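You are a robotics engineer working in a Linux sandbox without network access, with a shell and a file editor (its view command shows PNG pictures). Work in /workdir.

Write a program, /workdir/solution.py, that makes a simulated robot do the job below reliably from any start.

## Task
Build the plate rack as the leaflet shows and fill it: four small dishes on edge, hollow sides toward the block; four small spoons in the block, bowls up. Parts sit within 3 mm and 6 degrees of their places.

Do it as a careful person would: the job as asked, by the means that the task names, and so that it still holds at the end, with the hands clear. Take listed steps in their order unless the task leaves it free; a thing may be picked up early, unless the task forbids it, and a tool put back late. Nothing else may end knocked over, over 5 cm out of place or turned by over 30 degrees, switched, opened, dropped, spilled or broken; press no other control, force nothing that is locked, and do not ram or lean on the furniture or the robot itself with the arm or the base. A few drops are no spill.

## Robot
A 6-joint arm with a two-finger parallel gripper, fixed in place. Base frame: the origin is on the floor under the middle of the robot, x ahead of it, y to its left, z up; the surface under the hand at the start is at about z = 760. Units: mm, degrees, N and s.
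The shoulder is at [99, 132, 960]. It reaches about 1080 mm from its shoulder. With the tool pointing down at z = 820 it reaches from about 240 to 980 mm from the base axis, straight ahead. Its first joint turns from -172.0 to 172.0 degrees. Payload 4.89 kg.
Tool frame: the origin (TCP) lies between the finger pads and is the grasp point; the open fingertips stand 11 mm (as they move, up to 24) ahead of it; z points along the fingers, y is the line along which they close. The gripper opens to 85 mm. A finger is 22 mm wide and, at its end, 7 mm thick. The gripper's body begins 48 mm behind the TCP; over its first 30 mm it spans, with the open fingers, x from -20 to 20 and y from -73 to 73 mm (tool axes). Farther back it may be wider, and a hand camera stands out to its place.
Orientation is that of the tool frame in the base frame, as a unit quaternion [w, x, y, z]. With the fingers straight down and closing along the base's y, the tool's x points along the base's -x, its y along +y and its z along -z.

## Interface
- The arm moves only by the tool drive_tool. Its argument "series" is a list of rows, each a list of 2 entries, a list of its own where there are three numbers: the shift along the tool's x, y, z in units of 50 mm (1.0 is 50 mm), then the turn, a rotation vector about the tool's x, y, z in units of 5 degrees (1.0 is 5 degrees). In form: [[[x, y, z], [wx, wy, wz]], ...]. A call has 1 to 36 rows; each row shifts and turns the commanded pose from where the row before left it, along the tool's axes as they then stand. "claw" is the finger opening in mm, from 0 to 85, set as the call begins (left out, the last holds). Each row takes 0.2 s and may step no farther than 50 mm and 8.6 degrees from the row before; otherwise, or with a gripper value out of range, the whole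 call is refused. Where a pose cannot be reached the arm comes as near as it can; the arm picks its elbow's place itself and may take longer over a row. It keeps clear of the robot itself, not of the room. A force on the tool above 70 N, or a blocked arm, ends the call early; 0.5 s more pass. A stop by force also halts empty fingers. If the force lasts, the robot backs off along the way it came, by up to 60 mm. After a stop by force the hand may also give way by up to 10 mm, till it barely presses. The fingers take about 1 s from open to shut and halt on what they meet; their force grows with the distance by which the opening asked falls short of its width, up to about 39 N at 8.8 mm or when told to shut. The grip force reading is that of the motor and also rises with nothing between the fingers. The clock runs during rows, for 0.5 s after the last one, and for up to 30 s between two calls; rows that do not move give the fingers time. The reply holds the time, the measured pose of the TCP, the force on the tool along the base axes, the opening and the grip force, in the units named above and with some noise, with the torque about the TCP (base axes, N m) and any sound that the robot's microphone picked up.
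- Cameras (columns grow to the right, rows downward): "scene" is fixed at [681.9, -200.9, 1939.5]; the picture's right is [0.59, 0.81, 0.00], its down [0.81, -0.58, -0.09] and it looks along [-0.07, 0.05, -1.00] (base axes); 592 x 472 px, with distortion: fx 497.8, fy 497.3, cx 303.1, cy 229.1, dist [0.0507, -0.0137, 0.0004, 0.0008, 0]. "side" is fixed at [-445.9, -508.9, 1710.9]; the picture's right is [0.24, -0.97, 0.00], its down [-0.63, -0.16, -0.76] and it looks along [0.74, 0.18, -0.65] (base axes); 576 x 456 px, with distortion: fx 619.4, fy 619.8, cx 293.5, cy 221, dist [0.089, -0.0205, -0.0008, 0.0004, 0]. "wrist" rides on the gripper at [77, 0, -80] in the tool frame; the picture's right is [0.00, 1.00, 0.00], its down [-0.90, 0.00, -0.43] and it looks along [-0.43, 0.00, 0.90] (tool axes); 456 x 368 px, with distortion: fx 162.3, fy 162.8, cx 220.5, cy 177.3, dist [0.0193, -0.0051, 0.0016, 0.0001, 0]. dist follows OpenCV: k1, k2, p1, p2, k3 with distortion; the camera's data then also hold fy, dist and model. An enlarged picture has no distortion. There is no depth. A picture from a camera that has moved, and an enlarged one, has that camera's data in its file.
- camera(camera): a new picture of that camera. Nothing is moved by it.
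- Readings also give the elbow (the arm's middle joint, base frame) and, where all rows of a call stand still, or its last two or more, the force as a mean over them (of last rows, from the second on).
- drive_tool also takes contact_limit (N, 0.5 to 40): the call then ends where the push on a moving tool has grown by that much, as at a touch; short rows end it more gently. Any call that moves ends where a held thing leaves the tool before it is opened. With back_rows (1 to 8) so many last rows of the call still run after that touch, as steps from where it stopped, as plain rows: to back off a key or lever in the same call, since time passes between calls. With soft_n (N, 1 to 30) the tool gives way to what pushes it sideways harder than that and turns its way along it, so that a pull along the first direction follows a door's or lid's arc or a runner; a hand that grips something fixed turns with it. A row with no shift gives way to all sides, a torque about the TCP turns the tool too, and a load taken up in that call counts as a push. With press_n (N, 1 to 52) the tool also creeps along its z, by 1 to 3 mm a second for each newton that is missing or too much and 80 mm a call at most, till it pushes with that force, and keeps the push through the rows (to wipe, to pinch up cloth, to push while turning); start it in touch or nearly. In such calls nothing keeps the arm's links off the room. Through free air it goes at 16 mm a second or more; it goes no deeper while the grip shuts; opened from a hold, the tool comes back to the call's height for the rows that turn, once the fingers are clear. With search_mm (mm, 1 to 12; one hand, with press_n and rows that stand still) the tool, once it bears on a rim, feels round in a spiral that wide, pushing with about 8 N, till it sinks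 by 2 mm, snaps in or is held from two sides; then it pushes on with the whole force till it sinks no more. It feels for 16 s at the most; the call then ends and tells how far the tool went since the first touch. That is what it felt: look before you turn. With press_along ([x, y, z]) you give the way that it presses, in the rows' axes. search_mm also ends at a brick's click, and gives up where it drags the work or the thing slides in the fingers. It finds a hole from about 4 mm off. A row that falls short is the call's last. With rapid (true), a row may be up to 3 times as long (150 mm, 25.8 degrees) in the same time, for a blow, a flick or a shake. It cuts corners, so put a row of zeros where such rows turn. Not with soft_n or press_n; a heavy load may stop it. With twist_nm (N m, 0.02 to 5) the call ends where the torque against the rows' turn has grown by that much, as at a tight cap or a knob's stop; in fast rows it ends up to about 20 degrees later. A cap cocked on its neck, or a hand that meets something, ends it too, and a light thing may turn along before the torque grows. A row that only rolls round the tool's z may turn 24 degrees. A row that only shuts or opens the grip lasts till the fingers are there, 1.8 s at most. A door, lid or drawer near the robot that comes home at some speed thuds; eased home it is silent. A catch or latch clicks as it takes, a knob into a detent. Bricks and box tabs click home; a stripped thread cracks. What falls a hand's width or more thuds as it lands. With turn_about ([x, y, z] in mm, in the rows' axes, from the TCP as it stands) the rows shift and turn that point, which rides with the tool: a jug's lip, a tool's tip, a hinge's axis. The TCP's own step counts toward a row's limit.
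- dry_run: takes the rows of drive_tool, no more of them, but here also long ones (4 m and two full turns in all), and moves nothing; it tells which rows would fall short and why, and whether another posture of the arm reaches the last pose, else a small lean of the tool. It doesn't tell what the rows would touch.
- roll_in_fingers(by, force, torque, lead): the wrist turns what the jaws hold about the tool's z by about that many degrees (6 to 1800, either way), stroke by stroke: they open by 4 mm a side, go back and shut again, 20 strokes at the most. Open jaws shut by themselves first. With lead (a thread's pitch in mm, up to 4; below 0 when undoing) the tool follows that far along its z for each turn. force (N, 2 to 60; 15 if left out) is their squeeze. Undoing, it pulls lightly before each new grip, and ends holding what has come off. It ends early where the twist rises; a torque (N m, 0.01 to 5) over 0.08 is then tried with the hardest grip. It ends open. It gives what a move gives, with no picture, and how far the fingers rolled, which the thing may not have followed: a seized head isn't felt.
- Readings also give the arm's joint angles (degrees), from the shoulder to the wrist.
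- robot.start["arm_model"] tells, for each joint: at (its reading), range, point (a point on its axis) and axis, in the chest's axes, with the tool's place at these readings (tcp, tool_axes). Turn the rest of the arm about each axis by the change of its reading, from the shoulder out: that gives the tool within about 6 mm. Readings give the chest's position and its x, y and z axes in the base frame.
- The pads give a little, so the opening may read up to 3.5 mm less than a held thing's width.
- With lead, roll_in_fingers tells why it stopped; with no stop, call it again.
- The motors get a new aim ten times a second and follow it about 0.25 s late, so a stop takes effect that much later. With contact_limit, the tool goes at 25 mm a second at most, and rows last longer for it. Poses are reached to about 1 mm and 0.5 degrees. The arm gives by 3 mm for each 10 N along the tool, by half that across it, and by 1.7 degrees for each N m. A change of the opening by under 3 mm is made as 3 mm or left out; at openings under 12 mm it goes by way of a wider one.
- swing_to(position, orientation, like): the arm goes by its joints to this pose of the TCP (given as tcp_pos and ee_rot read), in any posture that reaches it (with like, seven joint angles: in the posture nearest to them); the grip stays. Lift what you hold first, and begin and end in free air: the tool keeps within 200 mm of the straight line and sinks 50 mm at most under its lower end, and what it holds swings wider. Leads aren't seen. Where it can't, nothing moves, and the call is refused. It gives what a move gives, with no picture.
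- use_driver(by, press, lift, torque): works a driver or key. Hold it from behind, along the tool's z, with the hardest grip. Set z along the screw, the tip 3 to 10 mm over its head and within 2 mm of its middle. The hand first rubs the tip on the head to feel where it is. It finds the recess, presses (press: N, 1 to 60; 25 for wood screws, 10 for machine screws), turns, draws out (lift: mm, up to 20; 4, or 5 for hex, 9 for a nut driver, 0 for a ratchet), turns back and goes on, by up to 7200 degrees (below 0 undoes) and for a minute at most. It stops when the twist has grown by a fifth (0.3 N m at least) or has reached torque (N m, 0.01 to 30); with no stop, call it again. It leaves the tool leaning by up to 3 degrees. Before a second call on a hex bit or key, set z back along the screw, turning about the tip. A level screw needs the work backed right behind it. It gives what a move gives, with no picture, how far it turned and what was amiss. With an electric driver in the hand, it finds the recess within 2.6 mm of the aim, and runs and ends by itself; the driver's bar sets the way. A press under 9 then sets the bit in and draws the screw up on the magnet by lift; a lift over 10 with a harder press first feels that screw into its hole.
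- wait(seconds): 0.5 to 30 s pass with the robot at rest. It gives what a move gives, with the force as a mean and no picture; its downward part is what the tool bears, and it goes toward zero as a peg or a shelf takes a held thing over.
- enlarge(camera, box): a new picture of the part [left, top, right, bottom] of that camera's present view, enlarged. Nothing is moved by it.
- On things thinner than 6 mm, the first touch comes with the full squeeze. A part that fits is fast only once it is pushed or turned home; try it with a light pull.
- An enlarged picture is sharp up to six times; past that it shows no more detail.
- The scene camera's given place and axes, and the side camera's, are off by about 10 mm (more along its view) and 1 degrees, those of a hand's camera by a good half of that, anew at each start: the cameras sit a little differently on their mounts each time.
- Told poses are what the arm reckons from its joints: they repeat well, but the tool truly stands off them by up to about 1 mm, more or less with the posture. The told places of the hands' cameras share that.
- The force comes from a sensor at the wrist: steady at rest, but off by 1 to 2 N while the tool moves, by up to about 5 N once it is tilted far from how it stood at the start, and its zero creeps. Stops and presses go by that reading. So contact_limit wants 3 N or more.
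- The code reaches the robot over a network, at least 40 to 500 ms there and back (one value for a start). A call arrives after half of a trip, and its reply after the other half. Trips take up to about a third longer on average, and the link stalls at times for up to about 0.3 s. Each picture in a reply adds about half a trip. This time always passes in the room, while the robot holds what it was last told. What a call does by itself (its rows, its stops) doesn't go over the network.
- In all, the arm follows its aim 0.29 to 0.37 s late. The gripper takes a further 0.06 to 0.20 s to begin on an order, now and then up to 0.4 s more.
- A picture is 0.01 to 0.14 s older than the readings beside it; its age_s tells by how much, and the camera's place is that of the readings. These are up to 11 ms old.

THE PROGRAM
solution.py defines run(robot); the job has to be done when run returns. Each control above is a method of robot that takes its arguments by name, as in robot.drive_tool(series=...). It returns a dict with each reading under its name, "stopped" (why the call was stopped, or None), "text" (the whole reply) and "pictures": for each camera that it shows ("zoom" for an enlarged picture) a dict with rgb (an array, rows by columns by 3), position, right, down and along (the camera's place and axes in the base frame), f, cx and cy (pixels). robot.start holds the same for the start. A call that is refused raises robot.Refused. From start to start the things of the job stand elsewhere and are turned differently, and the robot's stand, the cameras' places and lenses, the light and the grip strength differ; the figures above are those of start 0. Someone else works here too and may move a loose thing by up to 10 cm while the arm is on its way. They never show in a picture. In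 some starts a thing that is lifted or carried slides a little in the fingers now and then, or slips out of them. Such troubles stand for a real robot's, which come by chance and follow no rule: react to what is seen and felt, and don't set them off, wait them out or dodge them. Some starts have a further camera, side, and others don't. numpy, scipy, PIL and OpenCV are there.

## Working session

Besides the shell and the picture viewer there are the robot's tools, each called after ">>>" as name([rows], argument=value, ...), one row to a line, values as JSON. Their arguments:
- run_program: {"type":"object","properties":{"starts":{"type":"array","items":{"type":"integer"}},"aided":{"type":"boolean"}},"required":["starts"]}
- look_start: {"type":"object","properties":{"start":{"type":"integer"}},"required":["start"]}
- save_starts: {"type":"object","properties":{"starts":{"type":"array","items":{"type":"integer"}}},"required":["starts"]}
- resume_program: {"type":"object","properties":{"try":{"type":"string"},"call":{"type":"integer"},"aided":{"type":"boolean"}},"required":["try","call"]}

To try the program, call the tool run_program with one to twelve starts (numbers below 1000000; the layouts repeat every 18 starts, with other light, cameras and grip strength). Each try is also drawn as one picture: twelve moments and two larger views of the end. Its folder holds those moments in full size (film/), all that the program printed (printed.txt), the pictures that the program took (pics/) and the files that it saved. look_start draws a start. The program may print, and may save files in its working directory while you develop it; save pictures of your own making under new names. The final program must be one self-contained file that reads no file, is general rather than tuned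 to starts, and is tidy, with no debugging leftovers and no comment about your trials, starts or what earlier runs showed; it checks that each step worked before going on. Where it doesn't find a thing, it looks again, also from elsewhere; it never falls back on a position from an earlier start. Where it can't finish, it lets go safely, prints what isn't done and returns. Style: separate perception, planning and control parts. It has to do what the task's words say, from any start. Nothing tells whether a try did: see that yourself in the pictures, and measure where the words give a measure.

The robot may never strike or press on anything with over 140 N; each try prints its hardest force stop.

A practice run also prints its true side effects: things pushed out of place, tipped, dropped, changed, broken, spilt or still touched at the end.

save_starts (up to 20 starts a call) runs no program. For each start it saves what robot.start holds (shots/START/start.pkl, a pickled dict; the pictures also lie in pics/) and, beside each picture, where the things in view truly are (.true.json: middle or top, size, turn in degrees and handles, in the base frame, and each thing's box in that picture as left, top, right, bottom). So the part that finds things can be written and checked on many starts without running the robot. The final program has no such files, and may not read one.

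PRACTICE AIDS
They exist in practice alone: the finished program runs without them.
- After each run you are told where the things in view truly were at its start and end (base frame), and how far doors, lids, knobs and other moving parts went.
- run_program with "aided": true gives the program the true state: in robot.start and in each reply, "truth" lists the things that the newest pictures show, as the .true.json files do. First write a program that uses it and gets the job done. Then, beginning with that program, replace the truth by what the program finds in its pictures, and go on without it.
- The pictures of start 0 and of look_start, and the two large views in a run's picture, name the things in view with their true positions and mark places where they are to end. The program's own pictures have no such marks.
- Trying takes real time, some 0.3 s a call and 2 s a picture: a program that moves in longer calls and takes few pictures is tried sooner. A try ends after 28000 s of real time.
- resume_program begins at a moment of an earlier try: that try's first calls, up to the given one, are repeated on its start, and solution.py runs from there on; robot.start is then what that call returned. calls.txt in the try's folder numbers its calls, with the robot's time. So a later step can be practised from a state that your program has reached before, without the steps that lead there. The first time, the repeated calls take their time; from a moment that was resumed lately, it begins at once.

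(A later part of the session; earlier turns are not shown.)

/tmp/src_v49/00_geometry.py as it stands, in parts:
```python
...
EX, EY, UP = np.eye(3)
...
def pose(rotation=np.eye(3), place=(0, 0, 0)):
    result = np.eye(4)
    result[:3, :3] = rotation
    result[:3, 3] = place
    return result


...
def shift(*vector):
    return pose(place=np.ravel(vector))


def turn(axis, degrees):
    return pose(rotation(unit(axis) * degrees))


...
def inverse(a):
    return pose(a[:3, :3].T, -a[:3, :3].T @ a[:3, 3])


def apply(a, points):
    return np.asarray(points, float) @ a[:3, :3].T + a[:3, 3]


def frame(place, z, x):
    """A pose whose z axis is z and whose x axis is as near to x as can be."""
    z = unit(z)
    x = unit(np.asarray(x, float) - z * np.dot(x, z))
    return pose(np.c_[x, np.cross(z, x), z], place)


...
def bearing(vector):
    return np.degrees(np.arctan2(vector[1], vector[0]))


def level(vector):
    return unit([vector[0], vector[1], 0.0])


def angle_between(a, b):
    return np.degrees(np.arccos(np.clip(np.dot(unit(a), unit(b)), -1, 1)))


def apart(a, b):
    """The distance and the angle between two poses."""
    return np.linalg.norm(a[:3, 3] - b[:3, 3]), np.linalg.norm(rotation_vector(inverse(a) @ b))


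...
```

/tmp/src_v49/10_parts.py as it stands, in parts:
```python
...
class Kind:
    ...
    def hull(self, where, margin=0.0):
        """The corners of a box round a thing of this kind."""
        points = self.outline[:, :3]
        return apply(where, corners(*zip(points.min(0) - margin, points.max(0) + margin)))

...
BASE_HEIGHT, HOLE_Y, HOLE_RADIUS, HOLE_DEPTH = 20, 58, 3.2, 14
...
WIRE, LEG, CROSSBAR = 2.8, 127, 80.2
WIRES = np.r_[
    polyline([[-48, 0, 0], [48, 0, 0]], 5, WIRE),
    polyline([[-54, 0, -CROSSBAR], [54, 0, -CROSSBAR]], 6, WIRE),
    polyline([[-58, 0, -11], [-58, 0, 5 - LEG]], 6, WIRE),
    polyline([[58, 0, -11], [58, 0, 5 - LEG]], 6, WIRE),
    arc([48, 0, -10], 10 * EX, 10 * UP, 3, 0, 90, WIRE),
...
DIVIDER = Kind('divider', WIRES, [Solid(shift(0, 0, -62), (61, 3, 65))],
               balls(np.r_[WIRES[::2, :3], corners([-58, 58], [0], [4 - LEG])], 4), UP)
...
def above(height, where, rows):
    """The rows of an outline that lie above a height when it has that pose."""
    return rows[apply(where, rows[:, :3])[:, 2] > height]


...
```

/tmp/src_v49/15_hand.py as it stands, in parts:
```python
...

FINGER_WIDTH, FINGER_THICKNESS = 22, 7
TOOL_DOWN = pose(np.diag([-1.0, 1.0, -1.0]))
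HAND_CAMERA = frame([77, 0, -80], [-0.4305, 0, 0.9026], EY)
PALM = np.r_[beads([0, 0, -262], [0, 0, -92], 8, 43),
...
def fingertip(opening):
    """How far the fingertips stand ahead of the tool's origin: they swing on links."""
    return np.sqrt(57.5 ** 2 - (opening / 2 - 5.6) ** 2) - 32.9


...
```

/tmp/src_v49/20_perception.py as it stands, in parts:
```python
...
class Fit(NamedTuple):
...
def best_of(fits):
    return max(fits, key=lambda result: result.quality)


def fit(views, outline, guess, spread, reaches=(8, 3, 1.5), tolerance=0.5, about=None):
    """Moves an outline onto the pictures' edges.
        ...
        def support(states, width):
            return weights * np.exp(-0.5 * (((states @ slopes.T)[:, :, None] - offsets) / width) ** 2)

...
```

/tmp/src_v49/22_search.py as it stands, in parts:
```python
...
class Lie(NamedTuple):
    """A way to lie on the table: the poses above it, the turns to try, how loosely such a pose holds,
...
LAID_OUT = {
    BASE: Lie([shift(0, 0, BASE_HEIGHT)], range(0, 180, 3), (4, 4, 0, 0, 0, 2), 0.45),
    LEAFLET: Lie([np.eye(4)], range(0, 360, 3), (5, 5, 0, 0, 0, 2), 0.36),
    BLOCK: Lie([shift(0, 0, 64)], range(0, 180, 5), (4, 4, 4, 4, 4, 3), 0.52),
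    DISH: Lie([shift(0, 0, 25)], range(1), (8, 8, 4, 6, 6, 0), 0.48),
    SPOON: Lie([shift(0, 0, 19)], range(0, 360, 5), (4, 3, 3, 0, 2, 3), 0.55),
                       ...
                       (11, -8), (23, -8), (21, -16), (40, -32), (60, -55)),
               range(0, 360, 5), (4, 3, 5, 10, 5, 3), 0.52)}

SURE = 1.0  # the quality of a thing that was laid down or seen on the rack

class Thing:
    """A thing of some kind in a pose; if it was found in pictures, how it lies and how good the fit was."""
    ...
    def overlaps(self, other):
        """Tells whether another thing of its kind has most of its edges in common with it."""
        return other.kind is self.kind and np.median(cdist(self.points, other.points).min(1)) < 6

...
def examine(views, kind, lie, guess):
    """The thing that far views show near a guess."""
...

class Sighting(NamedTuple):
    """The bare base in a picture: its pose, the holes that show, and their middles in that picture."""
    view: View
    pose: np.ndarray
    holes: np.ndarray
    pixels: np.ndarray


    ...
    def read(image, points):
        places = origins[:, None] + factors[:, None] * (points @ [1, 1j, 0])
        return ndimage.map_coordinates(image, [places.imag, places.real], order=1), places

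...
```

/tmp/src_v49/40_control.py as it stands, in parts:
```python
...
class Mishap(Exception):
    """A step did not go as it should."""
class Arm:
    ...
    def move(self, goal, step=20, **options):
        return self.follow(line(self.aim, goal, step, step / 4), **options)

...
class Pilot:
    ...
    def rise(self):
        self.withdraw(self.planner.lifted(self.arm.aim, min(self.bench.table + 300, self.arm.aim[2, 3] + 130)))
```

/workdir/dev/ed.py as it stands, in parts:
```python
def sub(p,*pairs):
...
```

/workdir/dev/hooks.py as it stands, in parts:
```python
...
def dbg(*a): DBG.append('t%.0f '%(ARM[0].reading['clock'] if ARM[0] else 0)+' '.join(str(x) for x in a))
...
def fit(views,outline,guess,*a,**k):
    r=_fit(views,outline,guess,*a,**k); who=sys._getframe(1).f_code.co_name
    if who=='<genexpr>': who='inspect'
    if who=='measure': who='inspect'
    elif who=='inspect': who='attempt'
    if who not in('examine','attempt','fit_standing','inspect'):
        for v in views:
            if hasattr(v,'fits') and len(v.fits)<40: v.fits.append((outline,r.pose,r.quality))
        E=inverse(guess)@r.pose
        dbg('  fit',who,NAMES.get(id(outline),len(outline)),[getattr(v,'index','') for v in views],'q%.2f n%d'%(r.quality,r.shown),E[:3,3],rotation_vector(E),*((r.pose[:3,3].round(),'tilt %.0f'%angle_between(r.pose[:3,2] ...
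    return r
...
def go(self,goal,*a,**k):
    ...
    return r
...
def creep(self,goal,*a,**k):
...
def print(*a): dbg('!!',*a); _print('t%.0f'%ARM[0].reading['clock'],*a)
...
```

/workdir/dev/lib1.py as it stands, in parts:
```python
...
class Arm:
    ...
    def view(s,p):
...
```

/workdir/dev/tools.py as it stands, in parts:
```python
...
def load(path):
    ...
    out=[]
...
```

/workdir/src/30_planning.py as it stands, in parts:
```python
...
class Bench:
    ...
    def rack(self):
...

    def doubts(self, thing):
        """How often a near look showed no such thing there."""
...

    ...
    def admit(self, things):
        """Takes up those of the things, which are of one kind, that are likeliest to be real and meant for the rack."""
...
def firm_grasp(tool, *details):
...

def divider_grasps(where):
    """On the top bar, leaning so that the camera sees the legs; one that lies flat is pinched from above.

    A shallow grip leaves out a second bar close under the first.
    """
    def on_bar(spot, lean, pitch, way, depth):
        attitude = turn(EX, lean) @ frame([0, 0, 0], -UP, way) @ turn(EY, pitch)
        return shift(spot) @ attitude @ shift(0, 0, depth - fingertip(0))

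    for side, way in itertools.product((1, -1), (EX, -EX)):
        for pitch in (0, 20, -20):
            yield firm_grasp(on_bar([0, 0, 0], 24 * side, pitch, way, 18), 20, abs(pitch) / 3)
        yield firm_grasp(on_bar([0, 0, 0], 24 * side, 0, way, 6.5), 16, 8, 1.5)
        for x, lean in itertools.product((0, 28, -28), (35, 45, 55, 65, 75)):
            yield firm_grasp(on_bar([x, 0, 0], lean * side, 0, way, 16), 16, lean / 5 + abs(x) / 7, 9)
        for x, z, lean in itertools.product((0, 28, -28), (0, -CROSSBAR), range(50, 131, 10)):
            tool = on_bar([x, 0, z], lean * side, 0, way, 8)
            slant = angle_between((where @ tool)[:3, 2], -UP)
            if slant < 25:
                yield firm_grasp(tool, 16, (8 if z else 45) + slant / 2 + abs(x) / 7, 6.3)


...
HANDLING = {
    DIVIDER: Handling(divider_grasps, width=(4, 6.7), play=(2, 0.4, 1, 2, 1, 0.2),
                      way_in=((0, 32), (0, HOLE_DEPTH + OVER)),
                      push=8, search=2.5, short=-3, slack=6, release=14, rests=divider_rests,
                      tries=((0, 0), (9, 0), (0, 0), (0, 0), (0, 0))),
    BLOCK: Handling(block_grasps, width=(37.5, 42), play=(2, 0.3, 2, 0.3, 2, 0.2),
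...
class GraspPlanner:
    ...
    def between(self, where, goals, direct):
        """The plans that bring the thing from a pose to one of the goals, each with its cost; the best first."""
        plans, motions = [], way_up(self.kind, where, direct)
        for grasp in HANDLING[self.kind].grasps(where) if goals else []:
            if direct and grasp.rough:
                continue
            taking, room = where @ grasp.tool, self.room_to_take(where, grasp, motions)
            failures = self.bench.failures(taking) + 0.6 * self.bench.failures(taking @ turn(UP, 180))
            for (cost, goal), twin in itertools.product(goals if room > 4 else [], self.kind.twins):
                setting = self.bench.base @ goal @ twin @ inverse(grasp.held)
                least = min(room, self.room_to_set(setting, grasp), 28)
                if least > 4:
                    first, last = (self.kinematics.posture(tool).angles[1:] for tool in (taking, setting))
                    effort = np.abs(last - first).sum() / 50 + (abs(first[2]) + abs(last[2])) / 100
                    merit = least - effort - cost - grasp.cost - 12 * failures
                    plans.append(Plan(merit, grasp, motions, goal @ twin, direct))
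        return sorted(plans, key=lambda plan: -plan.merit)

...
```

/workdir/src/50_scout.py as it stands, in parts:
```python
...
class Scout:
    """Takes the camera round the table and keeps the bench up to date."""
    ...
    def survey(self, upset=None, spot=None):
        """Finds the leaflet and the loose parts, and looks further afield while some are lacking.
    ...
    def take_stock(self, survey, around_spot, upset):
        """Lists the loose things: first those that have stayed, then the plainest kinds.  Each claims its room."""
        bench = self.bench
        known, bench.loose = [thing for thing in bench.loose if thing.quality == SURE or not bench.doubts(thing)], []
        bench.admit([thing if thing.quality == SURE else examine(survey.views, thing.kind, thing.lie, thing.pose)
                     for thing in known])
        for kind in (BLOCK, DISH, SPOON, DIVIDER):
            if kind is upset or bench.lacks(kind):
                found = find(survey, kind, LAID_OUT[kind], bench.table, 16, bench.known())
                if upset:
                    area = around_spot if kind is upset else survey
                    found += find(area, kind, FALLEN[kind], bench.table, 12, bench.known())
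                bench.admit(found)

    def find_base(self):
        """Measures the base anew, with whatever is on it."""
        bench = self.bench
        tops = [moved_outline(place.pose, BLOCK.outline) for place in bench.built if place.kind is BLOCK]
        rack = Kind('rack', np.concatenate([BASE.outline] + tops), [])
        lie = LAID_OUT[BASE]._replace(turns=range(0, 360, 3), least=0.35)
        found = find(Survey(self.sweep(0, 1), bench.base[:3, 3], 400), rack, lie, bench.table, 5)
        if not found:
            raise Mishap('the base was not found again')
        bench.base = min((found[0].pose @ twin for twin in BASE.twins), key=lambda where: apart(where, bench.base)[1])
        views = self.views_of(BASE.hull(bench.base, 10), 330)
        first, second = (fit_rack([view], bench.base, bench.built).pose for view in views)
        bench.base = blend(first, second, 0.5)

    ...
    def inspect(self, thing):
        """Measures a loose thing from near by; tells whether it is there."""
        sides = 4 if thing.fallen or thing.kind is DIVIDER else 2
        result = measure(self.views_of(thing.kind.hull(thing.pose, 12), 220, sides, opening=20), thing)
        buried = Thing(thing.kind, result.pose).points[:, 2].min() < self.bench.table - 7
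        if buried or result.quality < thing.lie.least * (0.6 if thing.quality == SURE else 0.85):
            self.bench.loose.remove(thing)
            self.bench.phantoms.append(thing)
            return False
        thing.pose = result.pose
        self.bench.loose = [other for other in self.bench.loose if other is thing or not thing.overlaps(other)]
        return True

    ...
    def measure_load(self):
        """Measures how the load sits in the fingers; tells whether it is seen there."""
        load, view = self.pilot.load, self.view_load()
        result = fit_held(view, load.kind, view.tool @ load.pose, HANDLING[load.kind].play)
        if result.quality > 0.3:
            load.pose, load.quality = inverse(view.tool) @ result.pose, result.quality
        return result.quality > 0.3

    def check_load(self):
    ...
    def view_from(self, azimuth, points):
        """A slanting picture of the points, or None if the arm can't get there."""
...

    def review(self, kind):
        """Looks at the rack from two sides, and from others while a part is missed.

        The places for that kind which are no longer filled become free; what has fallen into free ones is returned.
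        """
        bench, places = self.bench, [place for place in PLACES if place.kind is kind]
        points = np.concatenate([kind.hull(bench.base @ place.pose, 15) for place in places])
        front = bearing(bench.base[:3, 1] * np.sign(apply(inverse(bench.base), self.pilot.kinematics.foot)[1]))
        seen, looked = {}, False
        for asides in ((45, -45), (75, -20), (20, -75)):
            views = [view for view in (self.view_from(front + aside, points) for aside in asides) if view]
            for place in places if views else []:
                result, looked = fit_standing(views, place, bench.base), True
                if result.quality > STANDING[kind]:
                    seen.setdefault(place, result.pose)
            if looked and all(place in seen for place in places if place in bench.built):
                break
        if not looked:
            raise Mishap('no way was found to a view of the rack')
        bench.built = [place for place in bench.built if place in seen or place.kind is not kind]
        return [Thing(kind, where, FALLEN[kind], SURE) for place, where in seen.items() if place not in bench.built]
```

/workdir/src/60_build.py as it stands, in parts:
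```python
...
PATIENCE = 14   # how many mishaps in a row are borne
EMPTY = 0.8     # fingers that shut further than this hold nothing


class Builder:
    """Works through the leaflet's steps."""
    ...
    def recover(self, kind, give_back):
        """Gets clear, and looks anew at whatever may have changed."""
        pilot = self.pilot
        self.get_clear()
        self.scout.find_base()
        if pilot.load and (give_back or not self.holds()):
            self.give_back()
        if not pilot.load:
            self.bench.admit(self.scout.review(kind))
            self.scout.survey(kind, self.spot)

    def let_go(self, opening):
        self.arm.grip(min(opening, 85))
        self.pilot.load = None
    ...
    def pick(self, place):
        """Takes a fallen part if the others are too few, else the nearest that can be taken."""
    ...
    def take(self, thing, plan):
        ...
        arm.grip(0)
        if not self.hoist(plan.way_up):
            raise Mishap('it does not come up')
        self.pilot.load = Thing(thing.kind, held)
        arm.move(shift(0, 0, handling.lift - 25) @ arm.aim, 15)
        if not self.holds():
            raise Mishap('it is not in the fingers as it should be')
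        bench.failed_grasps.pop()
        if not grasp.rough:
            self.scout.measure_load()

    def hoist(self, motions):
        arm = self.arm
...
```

```bash
cd /workdir && cp -r src /tmp/src_v50 && cat dev/ed.py && cat > /tmp/edit1.py <<'EOF'
exec(open('/workdir/dev/ed.py').read())
sub('src/15_hand.py',
("FINGER_WIDTH, FINGER_THICKNESS = 22, 7\n", "FINGER_WIDTH, FINGER_THICKNESS = 22, 7\nEMPTY = 0.8     # fingers that shut further than this hold nothing\n"))
sub('src/22_search.py',
("""               range(0, 360, 5), (4, 3, 5, 10, 5, 3), 0.52)}
""", """               range(0, 360, 5), (4, 3, 5, 10, 5, 3), 0.52)}
LEANING = Lie([], range(0), (2, 2, 1.5, 1.5, 1, 2), 0.33)   # a divider that leans on a standing one
"""),
("""class Sighting(NamedTuple):""", '''def fit_leaning(views, support, table):
    """A divider that leans on a standing one.  Its legs stand beside the sockets, so it is the higher of the two."""
    foot, fits = frame([*apply(support, -LEG * UP)[:2], table + BASE_HEIGHT], UP, support[:3, 0]), []
    for degrees in (-21, -13, -5, 5, 13, 21):
        about = foot @ shift(0, LEG * np.sin(np.radians(degrees)) - 2 * np.sign(degrees), 0)
        result = fit(views, WIRES, about @ turn(EX, degrees) @ shift(0, 0, LEG), (5, 5, 1.5, 3, 1.5, 4), about=about)
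        raised = apply(result.pose, -LEG * UP)[2] > foot[2, 3] - HOLE_DEPTH / 2
        fits.append(result._replace(quality=result.quality * raised))
    return best_of(fits)


class Sighting(NamedTuple):'''))
sub('src/30_planning.py',
('''def divider_grasps(where):
    """On the top bar, leaning so that the camera sees the legs; one that lies flat is pinched from above.

    A shallow grip leaves out a second bar close under the first.
    """
    def on_bar(spot, lean, pitch, way, depth):
        attitude = turn(EX, lean) @ frame([0, 0, 0], -UP, way) @ turn(EY, pitch)
        return shift(spot) @ attitude @ shift(0, 0, depth - fingertip(0))

''', '''def on_bar(spot, lean, pitch, way, depth):
    attitude = turn(EX, lean) @ frame([0, 0, 0], -UP, way) @ turn(EY, pitch)
    return shift(spot) @ attitude @ shift(0, 0, depth - fingertip(0))


def shallow_grasps(where):
    """With the very fingertips on the top bar of a leaning divider, so as to leave out the bar close under it."""
    for lean, way in itertools.product((24, -24), (EX, -EX)):
        yield firm_grasp(on_bar([0, 0, 0], lean, 0, way, 6.5), 16, 0, 1.5)


def divider_grasps(where):
    """On the top bar, leaning so that the camera sees the legs; one that lies flat is pinched from above."""
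'''),
("""        yield firm_grasp(on_bar([0, 0, 0], 24 * side, 0, way, 6.5), 16, 8, 1.5)
""", ""),
("""        for grasp in HANDLING[self.kind].grasps(where) if goals else []:
""", """        leans = self.thing.lie is LEANING and where is self.thing.pose
        for grasp in (shallow_grasps if leans else HANDLING[self.kind].grasps)(where) if goals else []:
"""))
sub('src/50_scout.py',
("""        known, bench.loose = [thing for thing in bench.loose if thing.quality == SURE or not bench.doubts(thing)], []
        bench.admit([thing if thing.quality == SURE else examine(survey.views, thing.kind, thing.lie, thing.pose)
                     for thing in known])
""", """        known, bench.loose = [thing for thing in bench.loose if thing.quality == SURE or not bench.doubts(thing)], []
        bench.admit([thing if thing.quality == SURE else examine(survey.views, thing.kind, thing.lie, thing.pose)
                     for thing in known if thing.lie is not LEANING])
"""),
("""    def find_base(self):
""", '''    def seek_leaning(self):
        """A divider that leans on a standing one is lost in it from above; slanting views tell the two apart."""
        bench = self.bench
        for things in (bench.loose, bench.rack()):
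            supports = [thing.pose for thing in things if thing.kind is DIVIDER and thing.lie in (None, LAID_OUT[DIVIDER])]
            views = supports and self.side_views(DIVIDER, supports, supports[0][:3, 0], (45, -45))
            if len(views) == 2:
                result = best_of(fit_leaning(views, support, bench.table) for support in supports)
                if result.quality > LEANING.least:
                    found = Thing(DIVIDER, result.pose, LEANING, SURE)
                    bench.loose = [thing for thing in bench.loose if not (thing.fallen and thing.overlaps(found))]
                    bench.loose.append(found)

    def find_base(self):
'''),
("""        self.bench.loose = [other for other in self.bench.loose if other is thing or not thing.overlaps(other)]
""", """        if thing.lie is not LEANING:
            self.bench.loose = [other for other in self.bench.loose if other is thing or not thing.overlaps(other)]
"""),
("""        if result.quality > 0.3:
            load.pose, load.quality = inverse(view.tool) @ result.pose, result.quality
        return result.quality > 0.3
""", """        seen = result.quality > 0.3 and self.arm.opening > EMPTY
        if seen:
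            load.pose, load.quality = inverse(view.tool) @ result.pose, result.quality
        return seen
"""),
("""    def review(self, kind):
""", '''    def side_views(self, kind, poses, across, asides):
        """Slanting pictures of a row of things, so far aside from the way that crosses it toward the robot."""
        points = np.concatenate([kind.hull(where, 15) for where in poses])
        front = bearing(across * np.sign((self.pilot.kinematics.foot - points.mean(0)) @ across))
        return [view for view in (self.view_from(front + aside, points) for aside in asides) if view]

    def review(self, kind):
'''),
("""        points = np.concatenate([kind.hull(bench.base @ place.pose, 15) for place in places])
        front = bearing(bench.base[:3, 1] * np.sign(apply(inverse(bench.base), self.pilot.kinematics.foot)[1]))
""", ""),
("""            views = [view for view in (self.view_from(front + aside, points) for aside in asides) if view]
            for place""", """            views = self.side_views(kind, [bench.base @ place.pose for place in places], bench.base[:3, 1], asides)
            for place"""))
sub('src/60_build.py',
("EMPTY = 0.8     # fingers that shut further than this hold nothing\n", ""),
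("""            self.scout.survey(kind, self.spot)
""", """            self.scout.survey(kind, self.spot)
            if kind is DIVIDER:
                self.scout.seek_leaning()
"""),
("""        if not grasp.rough:
            self.scout.measure_load()

""", """        if not grasp.rough and not self.scout.measure_load() and arm.opening < EMPTY:
            raise Mishap('it has left the fingers')

"""))
EOF
python3 /tmp/edit1.py && grep -n "lie in\|\.lie ==" src/*.py
```

```text
def sub(p,*pairs):
    p='/workdir/'+p; s=open(p).read()
    for a,b in pairs:
        if isinstance(a,tuple):
            i=s.index(a[0]); j=s.index(a[1],i) if a[1] else len(s); s=s[:i]+b+s[j:]
        else:
            assert s.count(a)==1,(p,a,s.count(a)); s=s.replace(a,b)
    open(p,'w').write(s)
src/22_search.py:166:    """The things of a kind that lie in that way in a survey, beside the others that are known, the surest first."""
src/50_scout.py:113:            supports = [thing.pose for thing in things if thing.kind is DIVIDER and thing.lie in (None, LAID_OUT[DIVIDER])]
```

```bash
cd /workdir && cat > /tmp/edit2.py <<'EOF'
exec(open('/workdir/dev/ed.py').read())
sub('src/50_scout.py',
("""        for things in (bench.loose, bench.rack()):
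            supports = [thing.pose for thing in things if thing.kind is DIVIDER and thing.lie in (None, LAID_OUT[DIVIDER])]
""","""        for things in ([thing for thing in bench.loose if not thing.fallen], bench.rack()):
            supports = [thing.pose for thing in things if thing.kind is DIVIDER]
"""))
EOF
python3 /tmp/edit2.py && cat > dev/e57.py <<'EOF'

ONLY=('divider',)
def drop(b,neighbour,floor,side):
    d=RNG.choice([RNG.uniform(7,14),RNG.uniform(14,24),RNG.uniform(24,40)])
    axis=level(neighbour[:3,0]); foot=apply(neighbour,[0,0,-LEG]); foot[2]=floor+RNG.uniform(2,8); foot=foot+side*d+axis*RNG.gauss(0,3)
    lean=min(4,np.degrees(np.arctan((d-6.5)/115)))
    where=shift(foot)@turn(UP,RNG.gauss(0,1.5))@turn(np.cross(UP,-side),lean)@frame([0,0,0],UP,axis)@shift(0,0,LEG)
    load=b.pilot.load
    tools=sorted((where@tw@inverse(load.pose) for tw in DIVIDER.twins),key=lambda t:apart(t,b.arm.aim)[1])
    for tool in tools:
        b.pilot.load=None
        b.arm.move(shift(0,0,max(0,1060-b.arm.aim[2,3]))@b.arm.aim)
        if b.pilot.go(shift(0,0,1060-tool[2,3])@tool):
            b.arm.move(shift(0,0,20)@tool,10); b.arm.creep(tool); print('drop d %.0f'%d); b.let_go(20); b.pilot.rise(); b.spot=where[:3,3]; raise Mishap('made a leaner')
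    print('no drop'); b.pilot.load=load
_bring=Builder.bring; TODO=[]
def bring(b,place):
    e=b.bench
    if not TODO: TODO.extend([{RNG.choice([0,1]):'holder',RNG.choice([2,3,4]):'base'}])
    what=TODO[0].pop(len(e.built),None) if not b.pilot.load else None
    if what:
        h=HANDLING[DIVIDER]; HANDLING[DIVIDER]=h._replace(grasps=shallow_grasps)
        try: b.pick(place)
        finally: HANDLING[DIVIDER]=h
        if what=='base': drop(b,e.rack()[-1].pose,e.base[2,3],e.base[:3,0]*RNG.choice([1,1,1,-1]))
        else:
            rest=sorted((t for t in e.loose if t.kind is DIVIDER),key=lambda t:apart(t.pose,e.base)[0])
            side=level(rest[0].pose[:3,1]); side=side*np.sign(side@(e.base-rest[0].pose)[:3,3])
            drop(b,rest[0].pose,e.table+22,side)
    _bring(b,place)
Builder.bring=bring
EOF
cat >> dev/hooks.py <<'EOF'
_leaning=fit_leaning; LEANS=[]
def fit_leaning(views,support,table):
    r=_leaning(views,support,table); LEANS.append(r)
    for v in views: v.fits[:]=[(WIRES,r.pose,r.quality)] if r.quality>=max(x.quality for x in LEANS) else v.fits
    dbg('  leaning',[v.index for v in views],'q%.2f'%r.quality,apply(r.pose,[0,0,-62.3]).round(),'tilt %.0f'%angle_between(r.pose[:3,2],UP)); return r
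_side=Scout.side_views
def side_views(*a): del LEANS[:]; return _side(*a)
Scout.side_views=side_views
EOF
sed -i "s/if who not in('examine','attempt','fit_standing','inspect'):/if who not in('examine','attempt','fit_standing','inspect','fit_leaning'):/" dev/hooks.py && dev/mk.sh dev/e57.py
```

```text
(no output)
```

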